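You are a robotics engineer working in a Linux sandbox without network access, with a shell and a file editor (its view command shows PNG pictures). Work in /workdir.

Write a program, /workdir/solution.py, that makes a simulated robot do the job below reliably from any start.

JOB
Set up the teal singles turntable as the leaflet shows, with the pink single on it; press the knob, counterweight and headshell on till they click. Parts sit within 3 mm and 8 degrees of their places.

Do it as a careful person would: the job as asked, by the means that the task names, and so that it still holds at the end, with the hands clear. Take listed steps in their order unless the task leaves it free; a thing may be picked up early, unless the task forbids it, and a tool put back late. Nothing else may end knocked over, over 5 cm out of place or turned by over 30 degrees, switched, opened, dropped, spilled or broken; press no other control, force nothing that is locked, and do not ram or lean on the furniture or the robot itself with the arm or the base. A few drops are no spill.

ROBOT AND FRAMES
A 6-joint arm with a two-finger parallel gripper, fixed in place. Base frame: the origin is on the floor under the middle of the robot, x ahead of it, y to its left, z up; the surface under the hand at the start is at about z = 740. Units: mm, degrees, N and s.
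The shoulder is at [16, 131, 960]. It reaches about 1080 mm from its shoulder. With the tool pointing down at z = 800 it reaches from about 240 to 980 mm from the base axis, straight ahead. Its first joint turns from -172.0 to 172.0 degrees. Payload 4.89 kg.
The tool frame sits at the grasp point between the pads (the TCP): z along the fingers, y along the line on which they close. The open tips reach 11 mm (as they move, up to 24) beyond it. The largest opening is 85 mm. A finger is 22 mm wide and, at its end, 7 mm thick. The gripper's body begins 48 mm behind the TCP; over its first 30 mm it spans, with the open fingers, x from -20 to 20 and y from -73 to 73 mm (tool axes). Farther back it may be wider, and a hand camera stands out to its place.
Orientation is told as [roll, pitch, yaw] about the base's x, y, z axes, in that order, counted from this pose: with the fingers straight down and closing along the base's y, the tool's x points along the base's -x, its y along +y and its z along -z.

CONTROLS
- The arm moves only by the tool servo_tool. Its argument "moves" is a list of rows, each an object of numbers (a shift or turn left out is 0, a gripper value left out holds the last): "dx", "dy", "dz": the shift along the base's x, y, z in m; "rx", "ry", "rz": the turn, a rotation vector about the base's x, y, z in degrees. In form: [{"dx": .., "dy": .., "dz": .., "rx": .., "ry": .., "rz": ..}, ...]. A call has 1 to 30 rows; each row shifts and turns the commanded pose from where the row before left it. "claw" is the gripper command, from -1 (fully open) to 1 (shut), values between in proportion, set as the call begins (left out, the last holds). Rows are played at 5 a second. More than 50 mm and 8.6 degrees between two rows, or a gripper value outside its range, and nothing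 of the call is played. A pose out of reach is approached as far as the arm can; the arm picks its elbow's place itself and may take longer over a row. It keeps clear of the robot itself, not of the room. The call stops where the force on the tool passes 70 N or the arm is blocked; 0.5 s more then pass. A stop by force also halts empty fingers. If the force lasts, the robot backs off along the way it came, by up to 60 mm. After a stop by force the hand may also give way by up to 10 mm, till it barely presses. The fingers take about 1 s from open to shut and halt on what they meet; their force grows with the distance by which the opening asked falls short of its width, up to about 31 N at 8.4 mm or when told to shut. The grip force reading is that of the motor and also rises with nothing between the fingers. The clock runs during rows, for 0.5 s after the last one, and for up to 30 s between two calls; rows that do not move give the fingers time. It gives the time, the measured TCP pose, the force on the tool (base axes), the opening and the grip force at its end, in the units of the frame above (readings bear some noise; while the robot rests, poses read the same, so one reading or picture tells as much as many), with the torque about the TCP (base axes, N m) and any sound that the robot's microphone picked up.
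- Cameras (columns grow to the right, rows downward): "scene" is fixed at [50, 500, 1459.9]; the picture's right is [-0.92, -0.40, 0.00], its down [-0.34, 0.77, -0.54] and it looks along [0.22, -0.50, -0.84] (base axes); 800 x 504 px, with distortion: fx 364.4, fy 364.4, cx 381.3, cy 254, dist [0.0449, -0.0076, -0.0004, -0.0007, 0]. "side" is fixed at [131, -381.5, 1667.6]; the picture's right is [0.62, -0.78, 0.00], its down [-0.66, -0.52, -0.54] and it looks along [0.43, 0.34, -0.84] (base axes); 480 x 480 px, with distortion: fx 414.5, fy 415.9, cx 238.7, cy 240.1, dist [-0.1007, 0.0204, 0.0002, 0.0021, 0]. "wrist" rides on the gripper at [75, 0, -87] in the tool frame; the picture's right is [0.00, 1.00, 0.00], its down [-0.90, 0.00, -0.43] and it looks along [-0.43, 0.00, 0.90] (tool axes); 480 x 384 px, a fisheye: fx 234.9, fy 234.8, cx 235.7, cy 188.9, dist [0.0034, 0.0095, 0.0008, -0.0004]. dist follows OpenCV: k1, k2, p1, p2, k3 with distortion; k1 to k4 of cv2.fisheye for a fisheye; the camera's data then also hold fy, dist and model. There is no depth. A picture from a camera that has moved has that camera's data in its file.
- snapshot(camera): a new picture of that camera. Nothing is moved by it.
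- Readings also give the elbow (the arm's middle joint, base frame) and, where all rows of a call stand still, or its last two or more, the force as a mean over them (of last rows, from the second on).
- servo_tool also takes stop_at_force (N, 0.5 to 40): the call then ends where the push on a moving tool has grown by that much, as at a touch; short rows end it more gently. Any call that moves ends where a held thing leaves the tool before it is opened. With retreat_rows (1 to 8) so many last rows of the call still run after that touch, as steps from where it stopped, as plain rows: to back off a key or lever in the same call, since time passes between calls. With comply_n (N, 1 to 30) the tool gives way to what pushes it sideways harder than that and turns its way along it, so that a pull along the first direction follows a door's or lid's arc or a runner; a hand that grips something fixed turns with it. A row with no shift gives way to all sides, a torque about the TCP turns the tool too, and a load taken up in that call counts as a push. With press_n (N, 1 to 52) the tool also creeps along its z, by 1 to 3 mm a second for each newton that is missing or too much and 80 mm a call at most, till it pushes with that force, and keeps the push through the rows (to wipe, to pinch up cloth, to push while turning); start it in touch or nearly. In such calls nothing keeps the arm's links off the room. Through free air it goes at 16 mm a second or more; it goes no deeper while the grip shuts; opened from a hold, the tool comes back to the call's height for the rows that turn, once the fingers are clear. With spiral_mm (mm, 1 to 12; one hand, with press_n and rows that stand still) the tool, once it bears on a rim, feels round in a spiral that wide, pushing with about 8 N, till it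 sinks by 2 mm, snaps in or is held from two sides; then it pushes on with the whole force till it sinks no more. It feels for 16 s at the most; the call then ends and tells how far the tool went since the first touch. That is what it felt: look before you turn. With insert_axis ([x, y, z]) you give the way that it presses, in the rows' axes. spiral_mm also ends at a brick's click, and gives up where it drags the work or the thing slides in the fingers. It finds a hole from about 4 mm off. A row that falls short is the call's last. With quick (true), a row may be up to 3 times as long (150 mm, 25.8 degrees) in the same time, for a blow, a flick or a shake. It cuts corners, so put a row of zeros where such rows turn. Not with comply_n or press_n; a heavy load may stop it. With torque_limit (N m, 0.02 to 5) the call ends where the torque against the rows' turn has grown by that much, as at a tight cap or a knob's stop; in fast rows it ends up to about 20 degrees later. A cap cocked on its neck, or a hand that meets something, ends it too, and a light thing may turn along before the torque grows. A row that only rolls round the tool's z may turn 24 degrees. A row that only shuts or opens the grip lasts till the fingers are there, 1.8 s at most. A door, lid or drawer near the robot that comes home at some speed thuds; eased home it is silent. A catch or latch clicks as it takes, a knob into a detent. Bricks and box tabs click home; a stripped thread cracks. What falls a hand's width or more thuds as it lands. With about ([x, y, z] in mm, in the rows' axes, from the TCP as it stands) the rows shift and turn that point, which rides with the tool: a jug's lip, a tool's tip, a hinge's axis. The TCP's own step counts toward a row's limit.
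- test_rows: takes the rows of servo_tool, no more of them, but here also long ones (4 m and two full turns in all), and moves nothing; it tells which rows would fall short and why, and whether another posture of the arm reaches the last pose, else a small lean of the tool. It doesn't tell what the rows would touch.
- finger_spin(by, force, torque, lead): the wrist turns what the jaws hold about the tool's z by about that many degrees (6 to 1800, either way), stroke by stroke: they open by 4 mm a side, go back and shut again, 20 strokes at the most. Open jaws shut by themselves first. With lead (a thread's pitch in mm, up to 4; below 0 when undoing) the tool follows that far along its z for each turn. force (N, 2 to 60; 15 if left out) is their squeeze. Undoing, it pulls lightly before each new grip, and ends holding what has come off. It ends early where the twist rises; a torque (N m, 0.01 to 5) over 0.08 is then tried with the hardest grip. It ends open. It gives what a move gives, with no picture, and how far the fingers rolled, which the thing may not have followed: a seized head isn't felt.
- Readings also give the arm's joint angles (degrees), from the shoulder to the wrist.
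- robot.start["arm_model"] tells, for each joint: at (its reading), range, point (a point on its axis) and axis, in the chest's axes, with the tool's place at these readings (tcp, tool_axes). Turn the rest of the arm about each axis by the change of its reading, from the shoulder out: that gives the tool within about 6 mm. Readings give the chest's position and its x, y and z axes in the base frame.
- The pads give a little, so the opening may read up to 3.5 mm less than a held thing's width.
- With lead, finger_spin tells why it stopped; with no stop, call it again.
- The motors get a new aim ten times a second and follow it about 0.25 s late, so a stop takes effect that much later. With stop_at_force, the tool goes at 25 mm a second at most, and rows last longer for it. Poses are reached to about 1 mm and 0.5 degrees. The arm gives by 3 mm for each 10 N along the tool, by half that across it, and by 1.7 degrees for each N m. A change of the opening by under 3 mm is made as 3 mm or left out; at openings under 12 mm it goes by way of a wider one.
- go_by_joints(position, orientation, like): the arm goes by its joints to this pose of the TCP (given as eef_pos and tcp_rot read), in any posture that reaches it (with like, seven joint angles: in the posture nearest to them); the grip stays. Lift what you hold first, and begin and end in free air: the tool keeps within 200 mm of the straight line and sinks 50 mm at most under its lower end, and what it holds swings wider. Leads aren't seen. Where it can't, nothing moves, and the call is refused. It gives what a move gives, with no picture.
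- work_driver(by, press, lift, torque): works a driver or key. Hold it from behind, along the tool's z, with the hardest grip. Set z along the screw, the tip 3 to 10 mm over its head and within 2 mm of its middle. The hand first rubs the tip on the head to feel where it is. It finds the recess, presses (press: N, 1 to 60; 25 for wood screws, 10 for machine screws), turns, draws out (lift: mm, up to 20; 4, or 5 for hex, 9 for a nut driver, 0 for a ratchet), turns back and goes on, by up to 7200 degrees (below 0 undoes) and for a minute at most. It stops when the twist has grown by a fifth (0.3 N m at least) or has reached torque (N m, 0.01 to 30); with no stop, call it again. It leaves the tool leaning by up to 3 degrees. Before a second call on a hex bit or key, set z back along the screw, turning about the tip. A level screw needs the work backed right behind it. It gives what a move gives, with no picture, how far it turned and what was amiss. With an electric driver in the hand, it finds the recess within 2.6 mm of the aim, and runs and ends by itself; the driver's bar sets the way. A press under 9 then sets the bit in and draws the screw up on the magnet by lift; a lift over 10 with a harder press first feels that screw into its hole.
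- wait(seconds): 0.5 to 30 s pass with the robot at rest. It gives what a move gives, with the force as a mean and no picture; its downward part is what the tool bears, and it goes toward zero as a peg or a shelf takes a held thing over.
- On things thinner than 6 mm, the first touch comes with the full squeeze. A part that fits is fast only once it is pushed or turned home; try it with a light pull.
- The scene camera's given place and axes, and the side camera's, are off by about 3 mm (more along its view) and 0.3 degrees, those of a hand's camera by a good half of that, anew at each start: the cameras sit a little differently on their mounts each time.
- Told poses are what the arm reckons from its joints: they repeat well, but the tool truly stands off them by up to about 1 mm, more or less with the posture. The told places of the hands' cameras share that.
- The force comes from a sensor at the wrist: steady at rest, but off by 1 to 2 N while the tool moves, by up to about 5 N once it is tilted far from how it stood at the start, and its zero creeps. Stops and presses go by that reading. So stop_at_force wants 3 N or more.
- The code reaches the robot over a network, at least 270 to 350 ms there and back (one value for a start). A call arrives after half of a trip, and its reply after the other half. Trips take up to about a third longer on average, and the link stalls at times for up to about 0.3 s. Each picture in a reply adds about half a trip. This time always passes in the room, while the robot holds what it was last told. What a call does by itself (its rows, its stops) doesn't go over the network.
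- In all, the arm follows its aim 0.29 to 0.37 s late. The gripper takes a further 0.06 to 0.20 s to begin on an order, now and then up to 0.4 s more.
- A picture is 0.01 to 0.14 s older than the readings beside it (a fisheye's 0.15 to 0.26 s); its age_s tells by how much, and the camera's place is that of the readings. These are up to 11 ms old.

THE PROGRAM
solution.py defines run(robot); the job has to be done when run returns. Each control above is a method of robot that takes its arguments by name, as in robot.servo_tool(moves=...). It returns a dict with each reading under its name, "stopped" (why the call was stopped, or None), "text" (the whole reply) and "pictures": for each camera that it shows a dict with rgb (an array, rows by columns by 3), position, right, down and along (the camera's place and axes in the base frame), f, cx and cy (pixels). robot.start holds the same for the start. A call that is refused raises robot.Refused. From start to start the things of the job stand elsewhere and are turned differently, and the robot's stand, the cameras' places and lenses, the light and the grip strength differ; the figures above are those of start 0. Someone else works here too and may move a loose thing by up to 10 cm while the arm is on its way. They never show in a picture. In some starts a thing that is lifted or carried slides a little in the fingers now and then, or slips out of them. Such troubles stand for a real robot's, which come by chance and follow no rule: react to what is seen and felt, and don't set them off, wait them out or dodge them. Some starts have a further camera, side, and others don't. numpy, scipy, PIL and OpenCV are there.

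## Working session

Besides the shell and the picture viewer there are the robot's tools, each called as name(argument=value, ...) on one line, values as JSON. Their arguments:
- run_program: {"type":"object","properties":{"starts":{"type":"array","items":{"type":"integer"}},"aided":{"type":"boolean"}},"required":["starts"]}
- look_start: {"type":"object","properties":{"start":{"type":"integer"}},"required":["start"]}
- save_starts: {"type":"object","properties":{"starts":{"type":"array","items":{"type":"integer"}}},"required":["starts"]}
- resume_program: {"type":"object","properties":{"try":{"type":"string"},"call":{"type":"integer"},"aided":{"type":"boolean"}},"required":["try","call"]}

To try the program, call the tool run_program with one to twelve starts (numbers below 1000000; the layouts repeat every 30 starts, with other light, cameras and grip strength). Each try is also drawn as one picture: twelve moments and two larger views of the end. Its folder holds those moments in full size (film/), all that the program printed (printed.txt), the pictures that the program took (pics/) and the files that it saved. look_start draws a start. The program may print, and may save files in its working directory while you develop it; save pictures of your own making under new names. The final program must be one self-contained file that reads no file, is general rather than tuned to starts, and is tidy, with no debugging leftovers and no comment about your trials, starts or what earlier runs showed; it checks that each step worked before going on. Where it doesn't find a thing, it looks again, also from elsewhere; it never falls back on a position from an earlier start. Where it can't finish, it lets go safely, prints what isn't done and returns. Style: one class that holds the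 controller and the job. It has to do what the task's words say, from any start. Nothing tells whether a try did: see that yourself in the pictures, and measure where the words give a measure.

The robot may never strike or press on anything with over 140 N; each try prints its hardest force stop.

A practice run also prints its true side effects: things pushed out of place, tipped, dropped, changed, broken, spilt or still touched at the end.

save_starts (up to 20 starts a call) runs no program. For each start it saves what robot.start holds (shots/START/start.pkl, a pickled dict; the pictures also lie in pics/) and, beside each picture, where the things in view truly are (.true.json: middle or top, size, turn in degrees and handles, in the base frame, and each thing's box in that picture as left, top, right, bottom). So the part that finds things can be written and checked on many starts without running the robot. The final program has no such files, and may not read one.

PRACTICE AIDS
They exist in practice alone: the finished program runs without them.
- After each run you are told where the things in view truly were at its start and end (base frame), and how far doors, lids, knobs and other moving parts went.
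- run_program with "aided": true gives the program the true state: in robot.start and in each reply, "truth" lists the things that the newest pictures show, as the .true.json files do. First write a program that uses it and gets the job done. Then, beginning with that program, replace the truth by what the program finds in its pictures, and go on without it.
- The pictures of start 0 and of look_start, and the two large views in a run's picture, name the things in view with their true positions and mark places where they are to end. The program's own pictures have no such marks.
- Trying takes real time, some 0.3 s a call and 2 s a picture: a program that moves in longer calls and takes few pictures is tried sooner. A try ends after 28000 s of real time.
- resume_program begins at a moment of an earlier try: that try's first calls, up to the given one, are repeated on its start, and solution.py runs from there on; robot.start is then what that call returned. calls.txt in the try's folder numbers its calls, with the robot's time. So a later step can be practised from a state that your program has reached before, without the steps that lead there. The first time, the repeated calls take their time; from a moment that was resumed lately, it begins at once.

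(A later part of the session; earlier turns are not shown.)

```bash
cd /workdir && cat src/a_geom.py src/b_models.py
```

```text
"""Assembles the teal singles turntable from its loose parts, in the leaflet's order.

Every part has a small solid model. The models are fitted to the hand camera's pictures, grips are
planned against them, and each fit is made by feel and then checked by eye. Units: mm, degrees, N.
"""
from contextlib import suppress
from functools import lru_cache
from itertools import product
from types import SimpleNamespace

import cv2
import numpy as np
from scipy.ndimage import minimum_filter1d
from scipy.spatial.transform import Rotation

X, Y, Z = np.eye(3)


# ---------------------------------------------------------------- poses (4 x 4 matrices)

def unit(v):
    v = np.asarray(v, float)
    return v / np.maximum(np.linalg.norm(v, axis=-1, keepdims=True), 1e-9)


def pose(rotation=np.eye(3), position=(0, 0, 0)):
    T = np.eye(4)
    T[:3, :3], T[:3, 3] = rotation, position
    return T


def shift(*v):
    return pose(position=np.ravel(v))


def turn(axis, degrees):
    return pose(Rotation.from_rotvec(np.asarray(axis, float) * degrees, degrees=True).as_matrix())


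def inverse(T):
    return pose(T[:3, :3].T, -T[:3, :3].T @ T[:3, 3])


def apply(T, points):
    return np.asarray(points, float) @ T[:3, :3].T + T[:3, 3]


def apply_each(poses, points):
    return points @ poses[:, :3, :3].transpose(0, 2, 1) + poses[:, None, :3, 3]


def rotation_vector(R):
    return Rotation.from_matrix(R).as_rotvec(degrees=True)


def angle_between(a, b):
    return float(np.degrees(np.arccos(np.clip(unit(a) @ unit(b), -1, 1))))


def heading(v):
    return float(np.degrees(np.arctan2(v[1], v[0])))


def wrap(degrees):
    return (degrees + 180) % 360 - 180


def swing(a, b):
    """The shortest turn that takes direction a to direction b."""
    axis = np.cross(a, b)
    if np.linalg.norm(axis) < 1e-8:
        axis = np.cross(a, X if abs(unit(a)[0]) < 0.9 else Y)
    return turn(unit(axis), angle_between(a, b))


def about(point, T):
    return shift(point) @ T @ shift(-np.asarray(point))


def blend(A, B, t):
    R = turn(rotation_vector(B[:3, :3] @ A[:3, :3].T), t)[:3, :3] @ A[:3, :3]
    return pose(R, A[:3, 3] + t * (B[:3, 3] - A[:3, 3]))


def apart(A, B):
    """Distance and angle between two poses."""
    return (float(np.linalg.norm(A[:3, 3] - B[:3, 3])),
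            float(np.linalg.norm(rotation_vector(A[:3, :3] @ B[:3, :3].T))))


# ---------------------------------------------------------------- solid models

ALONG_Y = turn(X, -90)


def rod(radius, low, high, at=(0, 0), tone=None, top=None, frame=np.eye(4), drawn=True):
    """A cylinder or cone along the z of frame; drawn tells whether its edges show in pictures."""
    return rimmed(SimpleNamespace(round=True, T=frame @ shift(*at, (low + high) / 2), tone=tone, drawn=drawn,
                                  half=np.array([radius, radius, (high - low) / 2]), top=top or radius))


def block(x, y, z, tone=None, frame=np.eye(4), drawn=True):
    span = np.array([x, y, z], float)
    return rimmed(SimpleNamespace(round=False, T=frame @ shift(span.mean(1)), tone=tone, drawn=drawn,
                                  half=(span[:, 1] - span[:, 0]) / 2))


def ring(radius, z, at=(0, 0), frame=np.eye(4)):
    """Points and tangents of a circular edge."""
    a = np.linspace(0, 2 * np.pi, int(np.clip(radius * 3, 12, 72)), endpoint=False)
    points = np.c_[at[0] + radius * np.cos(a), at[1] + radius * np.sin(a), np.full_like(a, z)]
    return np.c_[apply(frame, points), np.c_[-np.sin(a), np.cos(a), 0 * a] @ frame[:3, :3].T]


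def line(a, b):
    """Points and tangents of a straight edge."""
    a, b = np.array(a, float), np.array(b, float)
    n = int(np.clip(np.linalg.norm(b - a) / 2.5, 2, 24))
    t = (np.arange(n)[:, None] + 0.5) / n
    return np.c_[a + t * (b - a), np.tile(unit(b - a), (n, 1))]


def rimmed(s):
    """Adds its edges to a solid: points with tangents, and the points alone as its rim."""
    if s.round:
        edges = [ring(s.half[0], -s.half[2], frame=s.T), ring(s.top, s.half[2], frame=s.T)]
    else:
        corners = [np.array([x, y, z]) for x in (-1, 1) for y in (-1, 1) for z in (-1, 1)]
        edges = [line(apply(s.T, c * s.half), apply(s.T, (c + 2 * axis) * s.half))
                 for c in corners for axis in np.eye(3) if c @ axis < 0]
    s.edges = np.vstack(edges)
    s.rim = s.edges[:, :3] if s.round else np.vstack([s.edges[:, :3], apply(s.T, corners * s.half)])
    return s


def reframed(T, s, **changes):
    return rimmed(SimpleNamespace(**{**vars(s), 'T': T @ s.T, **changes}))


def solid_skin(s, spacing):
    """Points on a solid's surface with their normals, about spacing apart."""
    def steps(half):
        n = max(1, int(round(2 * half / spacing)))
        return (np.arange(n) + 0.5) * 2 * half / n - half
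    rows = []
    for k in ([2] if s.round else range(3)):
        i, j = (k + 1) % 3, (k + 2) % 3
        u, v = (g.ravel() for g in np.meshgrid(steps(s.half[i]), steps(s.half[j])))
        for side in (-1, 1):
            face = np.zeros((len(u), 6))
            face[:, i], face[:, j], face[:, k], face[:, 3 + k] = u, v, side * s.half[k], side
            rows.append(face[np.hypot(u, v) < (s.top if side > 0 else s.half[0])] if s.round else face)
    if s.round:
        for z in steps(s.half[2]):
            r = np.interp(z, [-s.half[2], s.half[2]], [s.half[0], s.top])
            a = steps(np.pi * r) / r
            rows.append(np.c_[r * np.cos(a), r * np.sin(a), 0 * a + z, np.cos(a), np.sin(a), 0 * a])
    rows = np.vstack(rows)
    return np.c_[apply(s.T, rows[:, :3]), rows[:, 3:] @ s.T[:3, :3].T]


def pack(placed):
    """Stacks (pose, solid) pairs for distance and sight tests."""
    T = np.array([inverse(P @ s.T) for P, s in placed]).reshape(-1, 4, 4)
    return SimpleNamespace(R=T[:, :3, :3], t=T[:, :3, 3],
                           half=np.array([s.half for _, s in placed]).reshape(-1, 3),
                           core=np.array([min(s.half[0], s.top) if s.round else 0 for _, s in placed]),
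                           round=np.array([s.round for _, s in placed], bool))


def local_points(solids, points):
    return np.asarray(points, float).reshape(-1, 3) @ solids.R.transpose(0, 2, 1) + solids.t[:, None]


def distances(solids, points):
    """Signed distances from each solid to each point."""
    x, y, z = np.abs(solids.R @ np.asarray(points, float).reshape(-1, 3).T + solids.t[..., None]).transpose(1, 0, 2)
    r = solids.round
    x[r], y[r] = np.sqrt(x[r] ** 2 + y[r] ** 2), -1e3
    x, y, z = (v - half[:, None] for v, half in zip((x, y, z), solids.half.T))
    return np.sqrt(x.clip(0) ** 2 + y.clip(0) ** 2 + z.clip(0) ** 2) + np.maximum(np.maximum(x, y), z).clip(None, 0)


def distance(solids, points):
    return distances(solids, points).min(0, initial=1e3)


def hidden(solids, points, eye, grow=-0.3):
    """Which points a solid hides from the eye."""
    p = local_points(solids, points)
    d = local_points(solids, eye) - p + 1e-9
    half = solids.half[:, None] + grow
    a, b = (-half - p) / d, (half - p) / d
    enter, leave = np.minimum(a, b).max(2), np.maximum(a, b).min(2)
    dd, pd = (d[..., :2] ** 2).sum(2), (p[..., :2] * d[..., :2]).sum(2)
    root = pd ** 2 - dd * ((p[..., :2] ** 2).sum(2) - (solids.core[:, None] + grow) ** 2)
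    width = np.sqrt(np.maximum(root, 0))
    r = solids.round[:, None]
    enter = np.where(r, np.maximum(enter, (-pd - width) / dd), enter)
    leave = np.where(r, np.minimum(leave, (-pd + width) / dd), leave)
    return ((enter < leave) & (leave > 0) & (enter < 1)).any(0)


def model(*solids, symmetric=False, heart=None, radius=None, telling=None):
    """A thing's solids with its edges, its outermost points, and its skin with the tone of each point.

    It is spotted by a blob of its telling tones around its heart; left out, these are its first solid's.
    """
    body = pack([(np.eye(4), s) for s in solids])
    hull = np.vstack([s.rim for s in solids])
    size = float(np.linalg.norm(np.ptp(hull, axis=0)))
    palette = list(dict.fromkeys(s.tone for s in solids if s.tone))
    skins = [(solid_skin(s, max(2.0, size / 45)), palette.index(s.tone)) for s in solids if s.tone]
    skin, tones = np.vstack([k for k, _ in skins]), np.concatenate([[t] * len(k) for k, t in skins])
    outside = distance(body, skin[:, :3] + 0.02 * skin[:, 3:]) > 0
    bulk = [s for i, s in enumerate(solids) if distances(body, s.rim)[:i].max(1).min(initial=1) > 0.2]
    return SimpleNamespace(solids=solids, bulk=bulk, body=body, hull=hull, size=size, symmetric=symmetric, palette=palette,
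                           edges=np.vstack([s.edges for s in solids if s.drawn]), skin=skin[outside],
                           tones=tones[outside], middle=(hull.min(0) + hull.max(0)) / 2,
                           telling=[palette.index(tone) for tone in telling or palette[:1]],
                           heart=solids[0].T[:3, 3] if heart is None else np.array(heart, float),
                           radius=radius or solids[0].half[0])


# ---------------------------------------------------------------- the things of the job

TABLE_Z, BOARD_Z, DECK_Z, PLATTER_Z = 740.0, 750.0, 790.0, 809.6
SPINDLE, WHEEL_PIN, KNOB_SHAFT, POST, REST = (-40, 0), (-40, 55), (58, -86), (95, 50), (95, -30)
TUBE_Z = 31.5
ON_TUBE = dict(at=(0, -TUBE_Z), frame=ALONG_Y)

FITTINGS = [rod(10, 0, 0.6, SPINDLE, 'gold'), rod(3.9, 0, 0.65, SPINDLE, 'black'), rod(2.25, 0, 8.6, (-40, 36.5), 'gold'),
            rod(2.8, 0, 8.5, WHEEL_PIN), rod(2.9, 0, 9.2, KNOB_SHAFT),
            rod(12.8, 0, 11, POST, 'black'), rod(5, 11, 34, POST), rod(3.7, 0, 33, REST, 'black'),
            *[block(x, (-33, -27), z, 'black', drawn=False)
              for x, z in (((86, 104), (33, 37)), ((84, 89), (37, 48)), ((101, 106), (37, 48)))]]

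MODELS = {
    'deck': model(*FITTINGS),
    'board': model(
        block((-170, 170), (-420, 420), (-10, 0), 'felt'),
        *[block(*span, 'wood', drawn=False) for span in (
            ((-105, -65), (335, 375), (0, 28)), ((-78, -58), (-329, -321), (0, 28)),
            ((-141, -136), (-214, -196), (0, 2.5)), ((-120, -115), (-214, -196), (0, 2.5)))],
        *[rod(*size, 'wood', drawn=False) for size in (
            (36, 0, 45, (62, -300)), (17.5, 45, 50, (62, -300)), (4, 0, 16, (-68, -245)))], heart=(0, 0, 0), radius=250),
    'base': model(block((-140, 140), (-110, 110), (-40, 0), 'teal'), *FITTINGS, heart=(0, 0, 0), radius=110),
    'hub': model(rod(24.7, 0, 9, tone='gold'), rod(3.4, 9, 30, tone='steel'), rod(3.4, 30, 32.5, top=1.5),
                 rod(4, -22, 0, tone='steel'), rod(2.6, -23.4, -22, top=4), symmetric=True),
    'wheel': model(rod(15, 0.2, 9.8, tone='black'), rod(11.2, 0.15, 9.85, tone='gold'), rod(3.3, 0.1, 9.9),
                   symmetric=True, radius=12, telling=['gold']),
    'platter': model(rod(75, 0, 16, tone='black'), rod(75.05, 0.5, 15, tone='steel', drawn=False),
                     rod(61.1, 15, 16.05, tone='steel'), rod(3.5, 15, 16.1, tone='black'),
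                     rod(15.7, 15, 16.1, (43, 0)), rod(15.7, 15, 16.1, (-43, 0)), telling=['black', 'steel']),
    'adapter': model(rod(18.7, 0, 8, tone='orange'), rod(18.7, 8, 13.1, tone='orange', top=14),
                     rod(3.4, -0.05, 13.15), symmetric=True),
    'knob': model(rod(10.8, 0.1, 15.9, tone='cream'), rod(3.5, 0.05, 1, tone='shade'), symmetric=True),
    'tonearm': model(rod(10.5, 0, 39.7, tone='black'), rod(6, 10, 20, tone='black', **ON_TUBE),
                     rod(3.8, 20, 40.4, tone='steel', **ON_TUBE), rod(3.7, -104, -10, tone='steel', **ON_TUBE),
                     block((-5.2, 5.2), (-115.6, -104), (TUBE_Z - 5.2, TUBE_Z + 5.1), 'black')),
    'headshell': model(block((-7.9, 7.9), (-35.7, -8), (1, 3.9), 'black'),
                       block((-7.7, 7.7), (-33.3, -9.2), (-11.7, 1), 'red'),
                       block((-5.9, 5.9), (-8, 0), (-4.8, 4.6), 'black'),
                       block((-2.5, 2.5), (0, 7), (-2.3, 2.7), 'steel'),
                       heart=(0, -18, -3), radius=11, telling=['black', 'red']),
    'weight': model(rod(12.8, -9, 9, tone='steel'), rod(5.7, -9.05, 9.05), symmetric=True),
    'single': model(rod(87.5, 0, 2, tone='pink'), rod(44.8, -0.05, 2.05, tone='cream'), rod(19, -0.1, 2.1),
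                    symmetric=True, telling=['pink', 'cream']),
}
LEAFLET = block((0, 400), (-420, 420), (-20, 320), frame=shift(186, 0, -10) @ turn(Y, 29.5))
CLUTTER = block((-10, 400), (560, 1000), (-10, 140))
TABLE = block((150, 1500), (-1200, 1500), (TABLE_Z - 100, TABLE_Z))


# ---------------------------------------------------------------- the hand and the arm

DOWN = pose(np.diag([-1.0, 1, -1]))
HAND_CAMERA = shift(75.2, 0, -88.1) @ turn(Y, -25.5) @ turn(Z, 90)


def tip_reach(gap):
    """How far the finger tips stand beyond the TCP at an opening."""
    return float(np.sqrt(57.5 ** 2 - (gap / 2 - 5.7) ** 2) - 33)


def finger_solids(gap):
    tip, y = tip_reach(gap), gap / 2
    solids = []
    for side in (np.eye(4), turn(Z, 180)):
        solids += [block((-11, 11), (y, y + 7.5), (tip - 38, tip), frame=side),
                   block((-8, 8), (y + 7, y + 13), (tip - 38, tip - 14), frame=side),
                   block((-14, 14), (y + 1, y + 15), (tip - 52, tip - 36), frame=side)]
        for width, a, b in ((12, (y + 12, tip - 47), (y + 25.5, tip - 52)),
                            (12, (y + 25.5, tip - 51), (56.5 + gap * 0.07, -63.5 - gap * 0.27)),
                            (19.5, (y + 7.5, tip - 44.5), (13.2, -77.5))):
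            run = np.array([0, b[0] - a[0], b[1] - a[1]])
            solids.append(block((-width, width), (-6, 6), (-5, np.linalg.norm(run) + 5),
                                frame=side @ shift(0, *a) @ swing(Z, run)))
    return solids


PALM = [block((-32, 32), (-38, 38), (-100, -62)), rod(44, -190, -95), block((-62, -38), (-20, 20), (-135, -92)),
        block((-17, 17), (-17, 17), (-28, 2), frame=HAND_CAMERA), block((40, 80), (-8, 8), (-135, -100))]


@lru_cache(None)
def hand(gap):
    """The hand at an opening (whole mm): its solids, points all over it, and the outermost of these."""
    solids = finger_solids(gap)
    points = [s.rim for s in solids[:2] + solids[6:8]]
    points += [solid_skin(s, 5 if i % 6 == 0 else 9)[:, :3] for i, s in enumerate(solids)]
    points += [s.rim[::-3] for s in solids + PALM] + [solid_skin(s, 20)[:, :3] for s in PALM]
    points = np.vstack(points)
    _, keep = np.unique(np.round(points / np.where(points[:, 2:] > -10, 2.5, 9)), axis=0, return_index=True)
    ways = np.array([(x, y, z) for x in (-3, -1, 1, 3) for y in (-3, -1, 1, 3) for z in (0.2, 2, 30)])
    return SimpleNamespace(solids=solids + PALM[:2], points=points[keep],
                           corners=points[np.unique((points @ ways.T).argmax(0))])


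SHOULDER = np.array([60.0, 0, 960])
UPPER_ARM, FOREARM, SIDESTEP, WRIST, TOOL = 425.0, 392.0, 134.0, 100.0, 242.0
JOINT_RANGE = np.array([[-168, 168], [-93, 110], [3, 162], [-62, 269], [-165, 165], [-171, 171]])


def arm_pose(joints):
    """The tool's pose at six joint angles, and the centres of the wrist's housings."""
    q1, q2, q3, q4, q5, q6 = np.radians(joints)
    out, left = np.array([np.cos(q1), np.sin(q1), 0]), np.array([-np.sin(q1), np.cos(q1), 0])
    elbow = SHOULDER + UPPER_ARM * (np.sin(q2) * out + np.cos(q2) * Z)
    wrist = elbow + FOREARM * (np.sin(q2 + q3) * out + np.cos(q2 + q3) * Z)
    link = np.cos(q2 + q3 - q4) * out - np.sin(q2 + q3 - q4) * Z
    z = np.cos(q5) * left + np.sin(q5) * np.cross(left, link)
    x = -np.cos(q6) * link - np.sin(q6) * np.cross(z, link)
    knuckle = wrist + SIDESTEP * left + WRIST * link
    housings = np.array([wrist, wrist + SIDESTEP / 2 * left, wrist + SIDESTEP * left, knuckle, knuckle - 20 * z])
    return pose(np.c_[x, np.cross(z, x), z], knuckle + TOOL * z), housings


def arm_joints(T, wrist=1, slack=0):
    """Joint angles for a tool pose with the wrist bent the usual way (1) or flipped (-1).

    None if the pose is out of reach, or more than slack degrees into the margin kept at the joints' ends.
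    """
    x, z = T[:3, 0], T[:3, 2]
    knuckle = T[:3, 3] - TOOL * z - SHOULDER
    if np.hypot(*knuckle[:2]) < 260:
        return None
    q1 = np.arctan2(knuckle[1], knuckle[0]) - np.arcsin(SIDESTEP / np.hypot(*knuckle[:2]))
    out, left = np.array([np.cos(q1), np.sin(q1), 0]), np.array([-np.sin(q1), np.cos(q1), 0])
    link = wrist * unit(np.cross(z, left))
    ahead, up = (knuckle - WRIST * link) @ np.c_[out, Z]
    cosine = (ahead ** 2 + up ** 2 - UPPER_ARM ** 2 - FOREARM ** 2) / (2 * UPPER_ARM * FOREARM)
    if abs(cosine) > 1:
        return None
    q3 = np.arccos(cosine)
    q2 = np.arctan2(ahead, up) - np.arctan2(FOREARM * np.sin(q3), UPPER_ARM + FOREARM * cosine)
    joints = np.degrees([q1, q2, q3, q2 + q3 - np.arctan2(-link[2], link @ out),
                         wrist * np.arccos(np.clip(z @ left, -1, 1)), np.arctan2(-x @ np.cross(z, link), -x @ link)])
    joints[3] = wrap(joints[3] - 100) + 100
    within = (joints >= JOINT_RANGE[:, 0] - slack).all() and (joints <= JOINT_RANGE[:, 1] + slack).all()
    return joints if within and abs(joints[4]) > 12 - slack else None


def tool_at(position, yaw=0.0, pitch=0.0):
    """The tool pointing down, leant away from its camera by pitch and then turned by yaw."""
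    return shift(position) @ turn(Z, yaw) @ turn(Y, -pitch) @ DOWN
```

```bash
cd /workdir && cat src/c_vision.py
```

```text
# ---------------------------------------------------------------- pictures

# Lightness, warmth and tint of each surface against the table's colour: means, then spreads.
TONES = {
    'table': ((0.03, 0, 0), (0.16, 0.018, 0.015)),
    'felt': ((-0.33, 0.157, 0.005), (0.16, 0.025, 0.017)),
    'wood': ((-0.2, 0.25, 0.01), (0.27, 0.06, 0.025)),
    'cream': ((0.05, 0.075, -0.012), (0.18, 0.027, 0.017)),
    'steel': ((-0.05, 0, 0.003), (0.17, 0.05, 0.022)),
    'black': ((-1.1, 0, 0.005), (0.25, 0.045, 0.032)),
    'shade': ((-0.85, 0.12, 0), (0.25, 0.08, 0.04)),
    'gold': ((-0.45, 0.83, -0.24), (0.22, 0.2, 0.08)),
    'orange': ((-0.45, 0.8, 0.13), (0.2, 0.15, 0.07)),
    'red': ((-0.95, 0.45, 0.58), (0.2, 0.15, 0.2)),
    'pink': ((-0.13, 0.04, 0.7), (0.16, 0.06, 0.15)),
    'teal': ((-0.22, -0.15, -0.33), (0.18, 0.05, 0.08)),
}
WIDE, NARROW = (10, 8, 6, 4, 3, 2, 2, 1.5), (4, 3, 2, 2, 1.5, 1.5)
AXES = [Z] + [(turn(Z, yaw) @ turn(Y, tilt))[:3, 2] for tilt, step in ((35, 60), (90, 30))
              for yaw in range(0, 6 * step, step)]
SPINS = np.array([turn(Z, yaw) for yaw in range(0, 360, 15)])
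LEVEL = np.diag([0, 0, 1e4, 1e5, 1e5, 0])
TO_TONE = np.float32([[1 / 3, 1 / 3, 1 / 3], [0.5, 0.366, -0.866], [0.866, -1.366, 0.5]])


def table_colour(rgb):
    """The colour of the bright, plain surface that fills most of a picture taken from high above."""
    pixels = cv2.resize(rgb[10:220, 30:450], None, fx=0.25, fy=0.25, interpolation=cv2.INTER_AREA).reshape(-1, 3) + 1.0
    pixels = pixels[(pixels.max(1) < 252) & (pixels.max(1) < 1.3 * pixels.min(1))]
    return np.median(pixels[pixels.sum(1) >= np.percentile(pixels.sum(1), 60)], 0).astype(np.float32)


def felt_cast(view, board):
    """The factor on each colour by which the felt in a view differs from its known tone."""
    shape = MODELS['board']
    uv, shown = to_pixels(view, apply(board, shape.skin[shape.skin[:, 5] > 0.5, :3]))
    miss = sample(view.colour, uv[shown]) - TONES['felt'][0]
    miss = np.median(miss[(np.abs(miss) < (0.4, 0.07, 0.07)).all(1)], 0) * (0, 1.1, 1.1)
    return np.exp(np.linalg.solve(TO_TONE, miss)).astype(np.float32)


def exposed(rgb, white):
    """The table's colour at this picture's exposure, judged by whatever table, felt or deck it shows."""
    colour = np.log(cv2.resize(rgb[10:300, 100:380], (56, 58), interpolation=cv2.INTER_AREA) / white + 0.05) @ TO_TONE.T
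    levels = [np.zeros(1)]
    for name, lit in (('table', 0.05), ('felt', -0.33), ('teal', -0.23)):
        mean, spread = TONES[name]
        like = (np.abs(colour[..., 1:] - mean[1:]) < 2 * np.array(spread[1:])).all(-1)
        levels.append(colour[like & (colour[..., 0] > np.percentile(colour[..., 0], 90) - 0.7), 0] - lit)
    return white * np.float32(np.exp(np.median(np.concatenate(levels))))


def make_view(picture, mount, white, tool, gap):
    """Prepares a picture of the hand camera; mount is the correction to its told place."""
    rgb = picture['rgb'].astype(np.float32)
    rgb /= exposed(rgb, white)
    u, _, v = np.linalg.svd(np.array([picture['right'], picture['down'], picture['along']], float).T)
    told = pose(u @ v, picture['position'])
    lab = cv2.GaussianBlur(cv2.cvtColor(np.clip(0.72 * rgb, 0, 1), cv2.COLOR_RGB2Lab), (0, 0), 0.6)
    lab *= np.float32([1, 1.5, 1.5])
    colour = np.log(cv2.GaussianBlur(rgb, (0, 0), 0.7) + 0.05) @ TO_TONE.T
    small = np.clip(cv2.resize(colour, None, fx=0.25, fy=0.25, interpolation=cv2.INTER_AREA) * (50, 200, 200) + 150, 0, 255)
    around = (cv2.medianBlur(small.round().astype(np.uint8), 35) - np.float32(150)) / np.float32([50, 200, 200])
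    view = SimpleNamespace(told=told, T=told @ mount, dist=picture['dist'], size=np.array(rgb.shape[1::-1]),
                           focal=np.array([picture['f'], picture['fy']]), centre=np.array([picture['cx'], picture['cy']]),
                           across=cv2.Scharr(lab, -1, 1, 0) / 32, downward=cv2.Scharr(lab, -1, 0, 1) / 32,
                           colour=colour, around=cv2.resize(around, rgb.shape[1::-1]), likelihoods={},
                           hand=[(tool, s) for s in hand(round(gap)).solids])
    view.clear = 1 - cover(view, view.hand, 4).astype(np.float32)
    return view


def to_pixels(view, points):
    """Projects base-frame points into a fisheye view; also returns which of them it shows."""
    q = (np.asarray(points, float) - view.T[:3, 3]) @ view.T[:3, :3]
    r = np.maximum(np.sqrt(q[..., 0] ** 2 + q[..., 1] ** 2), 1e-9)
    theta = np.arctan2(r, q[..., 2])
    t2, k = np.minimum(theta * theta, 2), view.dist
    scale = theta * (1 + t2 * (k[0] + t2 * (k[1] + t2 * (k[2] + t2 * k[3])))) / r
    u, v = (q[..., i] * scale * view.focal[i] + view.centre[i] for i in (0, 1))
    return np.stack([u, v], -1), (theta < 1.08) & (u > 4) & (v > 4) & (u < view.size[0] - 5) & (v < view.size[1] - 5)


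def sample(image, uv):
    """An image's values at pixel places of any shape."""
    n = uv.size // 2
    places = np.zeros(((n // 256 + 1) * 256, 2), np.float32)
    places[:n] = uv.reshape(-1, 2)
    values = cv2.remap(image, places.reshape(-1, 256, 2), None, cv2.INTER_LINEAR, borderMode=cv2.BORDER_REPLICATE)
    return values.reshape(len(places), -1)[:n].reshape(uv.shape[:-1] + image.shape[2:])


def cover(view, placed, grow):
    """The pixels that (pose, solid) pairs cover, widened by grow or, below zero, narrowed."""
    mask = np.zeros(view.size[::-1], np.uint8)
    for T, solid in placed:
        uv = to_pixels(view, apply(T, solid.rim))[0]
        cv2.fillConvexPoly(mask, cv2.convexHull(uv.round().astype(np.int32)), 1)
    return (cv2.dilate if grow > 0 else cv2.erode)(mask, np.ones((2 * abs(grow) + 1,) * 2, np.uint8)) > 0


def likelihood(view, tone):
    """How well each pixel's colour suits a tone; the tone None is the colour of its wider surroundings."""
    if tone not in view.likelihoods:
        mean, spread = TONES[tone] if tone else (view.around, (0.16, 0.022, 0.018))
        miss = (view.colour - np.float32(mean)) / np.float32(spread)
        miss[..., 0] = np.maximum(miss[..., 0], -0.45 * miss[..., 0])
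        misfit = cv2.transform(miss ** 2, np.ones((1, 3)))
        view.likelihoods[tone] = -4.5 * np.log1p(misfit / 6) - np.float32(np.log(np.prod(spread)))
    return view.likelihoods[tone]


def scene_for(name, view, where, held=False):
    """A view set up for seeking one thing among the known others: what hides it, and the odds of its tones."""
    shape = MODELS[name]
    others = [(T, s) for other, T in where.items() if other != name for s in MODELS[other].solids]
    bare = np.ones(view.size[::-1], np.uint8)
    if 'board' in where and name != 'board':
        corners = apply(where['board'], [(-164, -414, 0), (164, -414, 0), (164, 414, 0), (-164, 414, 0)])
        edge = np.vstack([line(corners[i - 1], corners[i])[:, :3] for i in range(4)])
        cv2.fillPoly(bare, [to_pixels(view, edge)[0].round().astype(np.int32)], 0)
    ground = np.where(bare > 0, likelihood(view, 'table'), np.float32(0)).clip(2)
    if shape.radius < 50:
        ground = np.maximum(ground, likelihood(view, None))
    for tone in {s.tone for _, s in others} - {None}:
        mask = cover(view, [(T, s) for T, s in others if s.tone == tone or (tone, s.tone) == ('wood', 'felt')], 2)
        if tone == 'black' and 'platter' in where and name != 'platter':
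            disc, *holes = ((where['platter'], s) for s in MODELS['platter'].solids[2:])
            mask &= ~cover(view, [disc], -2) | cover(view, holes, 2)
        if mask.any():
            ground = np.where(mask, np.maximum(ground, likelihood(view, tone)), ground)
    clear = np.ones_like(view.clear) if held else view.clear
    own = np.stack([likelihood(view, tone) for tone in shape.palette])
    least = np.float32([[[-2 - np.log(np.prod(TONES[tone][1]))]] for tone in shape.palette])
    odds = np.clip((own - ground) / 2.5, np.clip((own - least) / 2 - 0.25, -1, -0.25), 1)
    odds = np.maximum(odds - (own.max(0) - own) / 3, -1) * clear
    return SimpleNamespace(**{**vars(view), 'clear': clear}, odds=odds, blockers=pack(others + view.hand * held))


# ---------------------------------------------------------------- fitting models to pictures

def outline(shape, T, view):
    """The edge points of a thing at T that a view shows: places, pixels and normals in the picture."""
    eye = apply(inverse(T), view.T[:3, 3])
    rows = [shape.edges]
    for s in shape.solids:
        if s.round and s.drawn and s.half[2] > 1.4:
            e = (eye - s.T[:3, 3]) @ s.T[:3, :3]
            slope = (s.top - s.half[0]) / (2 * s.half[2])
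            cosine = ((s.top + s.half[0]) / 2 + slope * e[2]) / max(np.hypot(e[0], e[1]), 1e-6)
            for side in (-1, 1) if abs(cosine) < 1 else ():
                a = np.arctan2(e[1], e[0]) + side * np.arccos(cosine)
                out = np.array([np.cos(a), np.sin(a), 0])
                rows.append(line(*apply(s.T, [out * s.half[0] - s.half[2] * Z, out * s.top + s.half[2] * Z])))
    rows = np.vstack(rows)
    rows = rows[~hidden(shape.body, rows[:, :3], eye)]
    points = apply(T, rows[:, :3])
    uv, shown = to_pixels(view, points)
    tangent = to_pixels(view, points + 0.2 * rows[:, 3:] @ T[:3, :3].T)[0] - uv
    shown &= (sample(view.clear, uv) > 0.99) & ~hidden(view.blockers, points + 1.5 * unit(view.T[:3, 3] - points),
                                                       view.T[:3, 3], 0)
    return points[shown], uv[shown], unit(tangent[shown]) @ np.array([[0, 1], [-1, 0]])


def find_edges(view, uv, normal, reach):
    """Searches along each normal for a colour edge; returns its offset in pixels and its strength."""
    step = 0.5 if reach < 4 else 1.0
    offsets = np.arange(-reach - step, reach + 1.5 * step, step)
    places = uv[:, None] + offsets[None, :, None] * normal[:, None]
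    dx, dy, nx, ny = sample(view.across, places), sample(view.downward, places), normal[:, None, :1], normal[:, None, 1:]
    square, along = np.linalg.norm(dx * nx + dy * ny, axis=2), np.linalg.norm(dx * ny - dy * nx, axis=2)
    inner = square[:, 1:-1]
    strength = np.maximum(inner - 0.7 * along[:, 1:-1] - 0.5, 0) * ((inner >= square[:, :-2]) & (inner >= square[:, 2:]))
    strength = strength / (strength + 2.5)
    best = np.argmax(strength * np.exp(-(offsets[1:-1] / reach) ** 2), 1)
    i = np.arange(len(uv))
    a, b, c = square[i, best], square[i, best + 1], square[i, best + 2]
    return offsets[best + 1] + step * np.clip(0.5 * (a - c) / np.minimum(a - 2 * b + c, -1e-6), -1, 1), strength[i, best]


def edge_equations(shape, T, view, reach, pivot):
    """How each edge's offset answers to a shift of the thing and a turn about pivot; offsets; weights."""
    points, uv, normal = outline(shape, T, view)
    offset, strength = find_edges(view, uv, normal, reach)
    pull = ((to_pixels(view, points[:, None] + 0.1 * np.eye(3))[0] - uv[:, None]) * normal[:, None]).sum(2) / 0.1
    weight = strength / (1 + (offset / (0.3 * reach)) ** 2)
    return np.c_[pull, np.radians(np.cross(points - pivot, pull))], offset, weight


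def moved(T, step, pivot):
    return shift(step[:3]) @ about(pivot, turn(step[3:], 1)) @ T


def fit(shape, T, views, reaches=NARROW, prior=None):
    """Refines a thing's pose on its edges. prior is (pose, 6 x 6 stiffness of shift and turn)."""
    for reach in reaches:
        pivot = apply(T, shape.middle)
        H, g = np.diag([0.3] * 3 + [0.03] * 3), np.zeros(6)
        for view in views:
            J, offset, weight = edge_equations(shape, T, view, reach, pivot)
            H, g = H + (J.T * weight) @ J, g + (J.T * weight) @ offset
        if prior is not None:
            P, stiffness = prior
            H = H + stiffness
            g = g + stiffness @ np.r_[apply(P, shape.middle) - pivot, rotation_vector(P[:3, :3] @ T[:3, :3].T)]
        T = moved(T, np.linalg.solve(H, g), pivot)
    return T


def edge_marks(shape, T, view):
    """For each edge point in sight, how well the picture has an edge just there."""
    offset, strength = find_edges(view, *outline(shape, T, view)[1:], 2)
    return strength * np.exp(-(offset / 0.9) ** 2)


def support(shape, T, view):
    """How far a view bears a pose out: the share of the thing in sight, and how well tones and edges agree."""
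    points, eye = apply(T, shape.skin[:, :3]), view.T[:3, 3]
    towards = unit(eye - points)
    facing = (towards * (shape.skin[:, 3:] @ T[:3, :3].T)).sum(1).clip(0)
    facing *= ~hidden(shape.body, shape.skin[:, :3], apply(inverse(T), eye))
    uv, shown = to_pixels(view, points)
    shown &= (facing > 0) & (sample(view.clear, uv) > 0.99)
    shown[shown] = ~hidden(view.blockers, (points + 1.5 * towards)[shown], eye, 0)
    u, v = uv[shown].round().astype(int).T
    area = facing[shown].sum()
    tones = facing[shown] @ view.odds[shape.tones[shown], v, u]
    edges = edge_marks(shape, T, view)
    return SimpleNamespace(share=area / max(facing.sum(), 1), tones=tones / max(area, 1), edges=edges.sum() / (len(edges) + 1),
                           score=2 * (tones - 0.15 * area) / len(points) + 3 * (edges - 0.2).sum() / (len(shape.edges) + 20))


def tone_scores(shape, poses, views, count=220):
    """A quick score by tones alone, for many poses at once."""
    pick = np.random.default_rng(0).permutation(len(shape.skin))[:count]
    turned = poses[:, :3, :3].transpose(0, 2, 1)
    points, normals = shape.skin[pick, :3] @ turned + poses[:, None, :3, 3], shape.skin[pick, 3:] @ turned
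    total = np.zeros(len(poses))
    for view in views:
        facing = (normals @ unit(view.T[:3, 3] - points[:, 0])[..., None])[..., 0].clip(0)
        uv, shown = to_pixels(view, points)
        uv = (uv * shown[..., None] + 0.5).astype(int)
        total += (view.odds[shape.tones[pick], uv[..., 1], uv[..., 0]] * facing * shown).sum(1)
    lowest = points[..., 2].min(1)
    afloat = np.abs(lowest[:, None] - (TABLE_Z, BOARD_Z + 1, DECK_Z + 4, PLATTER_Z + 1)).min(1)
    return 4 * total / len(pick) - len(views) * (0.04 * (afloat - 2).clip(0, 6) + 0.1 * (TABLE_Z - 1 - lowest).clip(0))


def climb(shape, poses, views, free, rounds=8, tries=24):
    """Improves each pose by random steps that shrink; free weighs the three shifts and the three turns."""
    rng = np.random.default_rng(1)
    arms = np.sqrt((np.cross((shape.hull - shape.heart)[:, None], np.eye(3)) ** 2).sum(2).mean(0))
    scale = (2.5 + shape.radius / 10) * np.r_[1, 1, 1, np.degrees(1.3 / arms)] * free
    for k in range(rounds):
        steps = rng.normal(size=(len(poses) * tries, 6)) * scale * 0.8 ** k * (rng.random((len(poses) * tries, 6)) < 0.5)
        steps[::tries] = 0
        trials = np.repeat(poses, tries, 0)
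        turned = trials[:, :3, :3] @ Rotation.from_rotvec(steps[:, 3:], degrees=True).as_matrix()
        trials[:, :3, 3] += steps[:, :3] + (trials[:, :3, :3] - turned) @ shape.heart
        trials[:, :3, :3] = turned
        scores = tone_scores(shape, trials, views).reshape(-1, tries)
        poses = trials[scores.argmax(1) + tries * np.arange(len(poses))]
    return poses, scores.max(1)


def lying(shape, poses, floor):
    """The poses moved up or down to touch a level floor."""
    poses = poses.copy()
    poses[:, 2, 3] = floor - (poses[:, 2, :3] @ shape.hull.T).min(1)
    return poses


def settled(shape, T, solids):
    """The pose lowered from a little above until the thing meets the table or one of the solids."""
    T = shift(0, 0, 12) @ T
    for _ in range(5):
        points = apply(T, shape.hull[::3])
        T = shift(0, 0, -min(distance(solids, points).min(), points[:, 2].min() - TABLE_Z)) @ T
    return T


def differ(shape, A, B):
    """How far two poses of a thing are apart, in mm and degrees, its symmetry aside."""
    gap = float(np.linalg.norm(apply(A, shape.heart) - apply(B, shape.heart)))
    return gap, angle_between(A[:3, 2], B[:3, 2]) if shape.symmetric else apart(A, B)[1]


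def distinct(shape, poses, scores, count):
    kept = []
    for T in poses[np.argsort(-scores)[:150]]:
        if len(kept) < count and all(max(np.divide(differ(shape, T, other), (12, 20))) > 1 for other in kept):
            kept.append(T)
    return np.array(kept)


def spots(shape, views, centre, half, heights, barred, count):
    """The places in a region, within reach and outside the barred solids, that look most like a thing in all views."""
    xs, ys = (np.arange(c - h, c + h, max(3, shape.radius / 6)) for c, h in zip(centre, half))
    grid = np.stack(np.meshgrid(xs, ys, heights), -1).reshape(-1, 3)
    grid = grid[(distance(barred, grid) > 0) & (np.hypot(*grid.T[:2]) < 1100)]
    total, seen = np.zeros(len(grid)), np.full(len(grid), 1.0)
    for view in views:
        scale = min(0.5, 1.2 * max(view.T[2, 3] - heights[0], 80) / view.focal[0] * 4 / shape.radius)
        blur = 0.55 * scale * shape.radius * view.focal[0] / (1.2 * max(view.T[2, 3] - heights[0], 80))
        small = cv2.resize(view.odds[shape.telling].max(0).clip(0), None, fx=scale, fy=scale, interpolation=cv2.INTER_AREA)
        uv, shown = to_pixels(view, grid)
        blob = cv2.GaussianBlur(small, (0, 0), blur) - 0.8 * cv2.GaussianBlur(small, (0, 0), 3 * blur)
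        shown = shown * sample(view.clear, uv)
        total += shown * sample(blob, (uv + 0.5) * scale - 0.5)
        seen += shown
    merit, found = total / seen, []
    for _ in range(count):
        found.append(grid[merit.argmax()])
        merit[np.linalg.norm((grid - found[-1])[:, :2], axis=1) < 2.2 * shape.radius] = -9
    return found


@lru_cache(None)
def attitudes(name):
    """The ways a thing may lie, as poses with its heart at the origin."""
    rolls = {'base': [0], 'single': (0, 8, 16, 24), 'platter': (-16, 0, 16)}.get(
        name, range(0, 181, 30) if MODELS[name].symmetric else range(0, 360, 45))
    pitches = {'tonearm': (-50, -36, -23, -12, -5, 0, 6, 13, 19, 28, 38, 48, 60), 'platter': (-16, 0, 16)}.get(name, [0])
    leans = np.array([turn(X, pitch) @ turn(Y, roll) @ shift(-MODELS[name].heart) for roll in rolls for pitch in pitches])
    return np.vstack([turn(Z, yaw) @ leans for yaw in range(0, 360, 6 if name == 'tonearm' else 15)])


def twins(name):
    """Moves of a thing after which it may look much the same."""
    shape = MODELS[name]
    if name == 'tonearm':
        return [about(TUBE_Z * Z, turn(Y, roll)) for roll in range(30, 360, 30)]
    if name == 'base':
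        return [turn(Z, 180)] + [shift(9 * way * axis) for way in (-1, 1) for axis in (X, Y)]
    if name == 'platter':
        return list(SPINS[1:12])
    axes = [] if shape.radius > 50 else [X] if shape.symmetric else [X, Y, Z]
    return [about(shape.heart, turn(axis, 180)) for axis in axes]


def steadied(shape, found, near, views):
    """Prefers lying flat, or on the side, to a slight lean that the views don't insist on."""
    axis = found.T[:3, 2]
    upright = abs(axis[2]) > 0.7
    steady = Z * np.sign(axis[2]) if upright else unit(axis * (1, 1, 0))
    if angle_between(axis, steady) > 12 or not (upright or shape.symmetric):
        return found
    T = about(apply(found.T, shape.middle), swing(axis, steady)) @ found.T
    locked = np.eye(3)[:2] if upright else np.cross(Z, steady)[None]
    stiffness = np.zeros((6, 6))
    stiffness[3:, 3:] = 1e4 * locked.T @ locked
    flat = judged(shape, fit(shape, T, near, prior=(T, stiffness)), views)
    return flat if flat.score > found.score - 0.1 * abs(found.score) else found


def seek(name, views, places):
    """The best pose of a thing near each of the places, with its support."""
    shape, level = MODELS[name], name == 'base'
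    small = shape.radius < 50

    def polished(T, reaches=NARROW):
        return judged(shape, fit(shape, T, near, reaches, (T, LEVEL) if level else None), views)

    results = []
    for place in places:
        near = [view for view in views if to_pixels(view, place)[1]] or views
        poses = shift(place) @ attitudes(name)
        poses = np.vstack([poses] + [lying(shape, poses, floor) for floor in (TABLE_Z, BOARD_Z, DECK_Z, PLATTER_Z)
                                     if small and -5 < place[2] - floor < 40])
        poses = distinct(shape, poses, tone_scores(shape, poses, near, 110), 6 if shape.symmetric else 14)
        poses, scores = climb(shape, poses, near, (1, 1, not level, not level, not level, 1))
        if results and scores.max() < 0.1 * len(near):
            continue
        starts = list(distinct(shape, poses, scores, 2 if level or small and shape.symmetric else 5))
        if small and shape.symmetric:
            middle = shift(apply(starts[0], shape.middle))
            starts += [settled(shape, middle @ swing(Z, axis) @ shift(-shape.middle), near[0].blockers) for axis in AXES]
        if level:
            starts += [shift(x, y, 0) @ starts[0] @ turn(Z, yaw) for x, y, yaw in product((-28, -14, 0, 14, 28), (-9, 9), (-4, 4))]
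        rough = sorted((polished(T, (5, 4, 3) if small else WIDE) for T in starts), key=lambda f: -f.score)[:3]
        best = max((polished(f.T) for f in rough), key=lambda f: f.score)
        for _ in range(2):
            best = max([polished(best.T @ twin) for twin in twins(name)] + [polished(best.T)], key=lambda f: f.score)
        results.append(steadied(shape, best, near, views))
    return results


def at_rest(name, T, solids):
    """Whether a loose part is likely to lie so: it touches something and, if it is the counterweight, isn't aslant."""
    aslant = name == 'weight' and 15 < angle_between(T[:3, 2], Z) % 90 < 75
    return not aslant and distance(solids, apply(T, MODELS[name].skin[:, :3])).min() < 6


def bore_shows(T, views):
    """How far the views show a dark bore in the underside of the knob at T, and none in its top."""
    total = 0
    for view, (z, outward) in product(views, ((0, -1), (16, 1))):
        (ring_uv, shown), (middle_uv, _) = (to_pixels(view, apply(T, ring(radius, z)[:, :3])) for radius in (7, 1.2))
        middle, eye = apply(T, z * Z), view.T[:3, 3]
        facing = outward * T[:3, 2] @ unit(eye - middle)
        if facing > 0.25 and shown.all() and not hidden(view.blockers, middle, eye)[0]:
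            darker = np.median(sample(view.colour, ring_uv)[:, 0]) - np.median(sample(view.colour, middle_uv)[:, 0])
            total -= outward * facing * (darker - 0.25)
    return total


def told_apart(name, found, views):
    """Settles what a fit leaves open: which end of the hub or the knob is up, and where the platter's holes are."""
    if name not in ('hub', 'knob', 'platter'):
        return found
    shape = MODELS[name]
    twin = max((judged(shape, fit(shape, found.T @ move, views), views) for move in twins(name)), key=lambda f: f.score)
    wrong = bore_shows(found.T, views) < 0 if name == 'knob' else twin.score > found.score + 0.05
    return twin if wrong else found


def judged(shape, T, views):
    marks = [support(shape, T, view) for view in views]
    share = sum(m.share for m in marks) + 0.2
    return SimpleNamespace(T=T, marks=marks, score=sum(m.score for m in marks),
                           tones=sum(m.share * m.tones for m in marks) / share,
                           edges=sum(m.share * m.edges for m in marks) / share)


def find_board(view):
    """The pose of the felt board in a view from high above, with its support."""
    view = scene_for('board', view, {})
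    felt = view.odds[0].clip(0) - (likelihood(view, 'table') > 6) * view.clear
    cell, best = 5, (-np.inf, None)
    grid = np.stack(np.meshgrid(np.arange(-90, 91), np.arange(-160, 161), [0]), -1)[:, :, 0] * cell
    for yaw in range(-20, 21, 4):
        frame = shift(760, 0, BOARD_Z) @ turn(Z, yaw)
        uv, shown = to_pixels(view, apply(frame, grid))
        merit = cv2.blur(sample(felt, uv) * shown, (340 // cell + 1, 840 // cell + 1), borderType=cv2.BORDER_CONSTANT)
        best = max(best, (merit.max(), frame @ shift(grid.reshape(-1, 3)[merit.argmax()])), key=lambda b: b[0])
    return judged(MODELS['board'], fit(MODELS['board'], best[1], [view], WIDE, (best[1], LEVEL)), [view])


def calibrate(things, mount):
    """The hand camera's mount that best suits several level things, each (shape, pose, views), and their poses."""
    poses, n = [T for _, T, _ in things], 6 * len(things)
    firmness = np.diag([0.3] * 3 + [3] * 3)
    for reach in (5, 4, 3, 2, 2, 1.5, 1.5):
        H, g = np.eye(n + 6) * 0.01, np.zeros(n + 6)
        H[n:, n:] += firmness
        g[n:] = -firmness @ np.r_[mount[:3, 3], rotation_vector(mount[:3, :3])]
        for k, (shape, start, views) in enumerate(things):
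            pivot, own = apply(poses[k], shape.middle), np.arange(6 * k, 6 * k + 6)
            H[np.ix_(own, own)] += np.diag([0, 0, 10, 1e4, 1e4, 0])
            g[own[2]] += 10 * (start[2, 3] - poses[k][2, 3])
            for view in views:
                view.T = view.told @ mount
                J, offset, weight = edge_equations(shape, poses[k], view, reach, pivot)
                lever = np.radians(np.cross(pivot - view.T[:3, 3], J[:, :3]))
                J = np.c_[J, -J[:, :3] @ view.T[:3, :3], -(J[:, 3:] + lever) @ view.T[:3, :3]]
                both = np.r_[own, n:n + 6]
                H[np.ix_(both, both)] += (J.T * weight) @ J
                g[both] += (J.T * weight) @ offset
        steps = np.linalg.solve(H, g).reshape(-1, 6)
        poses = [moved(T, step, apply(T, thing[0].middle)) for T, step, thing in zip(poses, steps, things)]
        mount = mount @ moved(np.eye(4), steps[-1], np.zeros(3))
    return mount, poses
```

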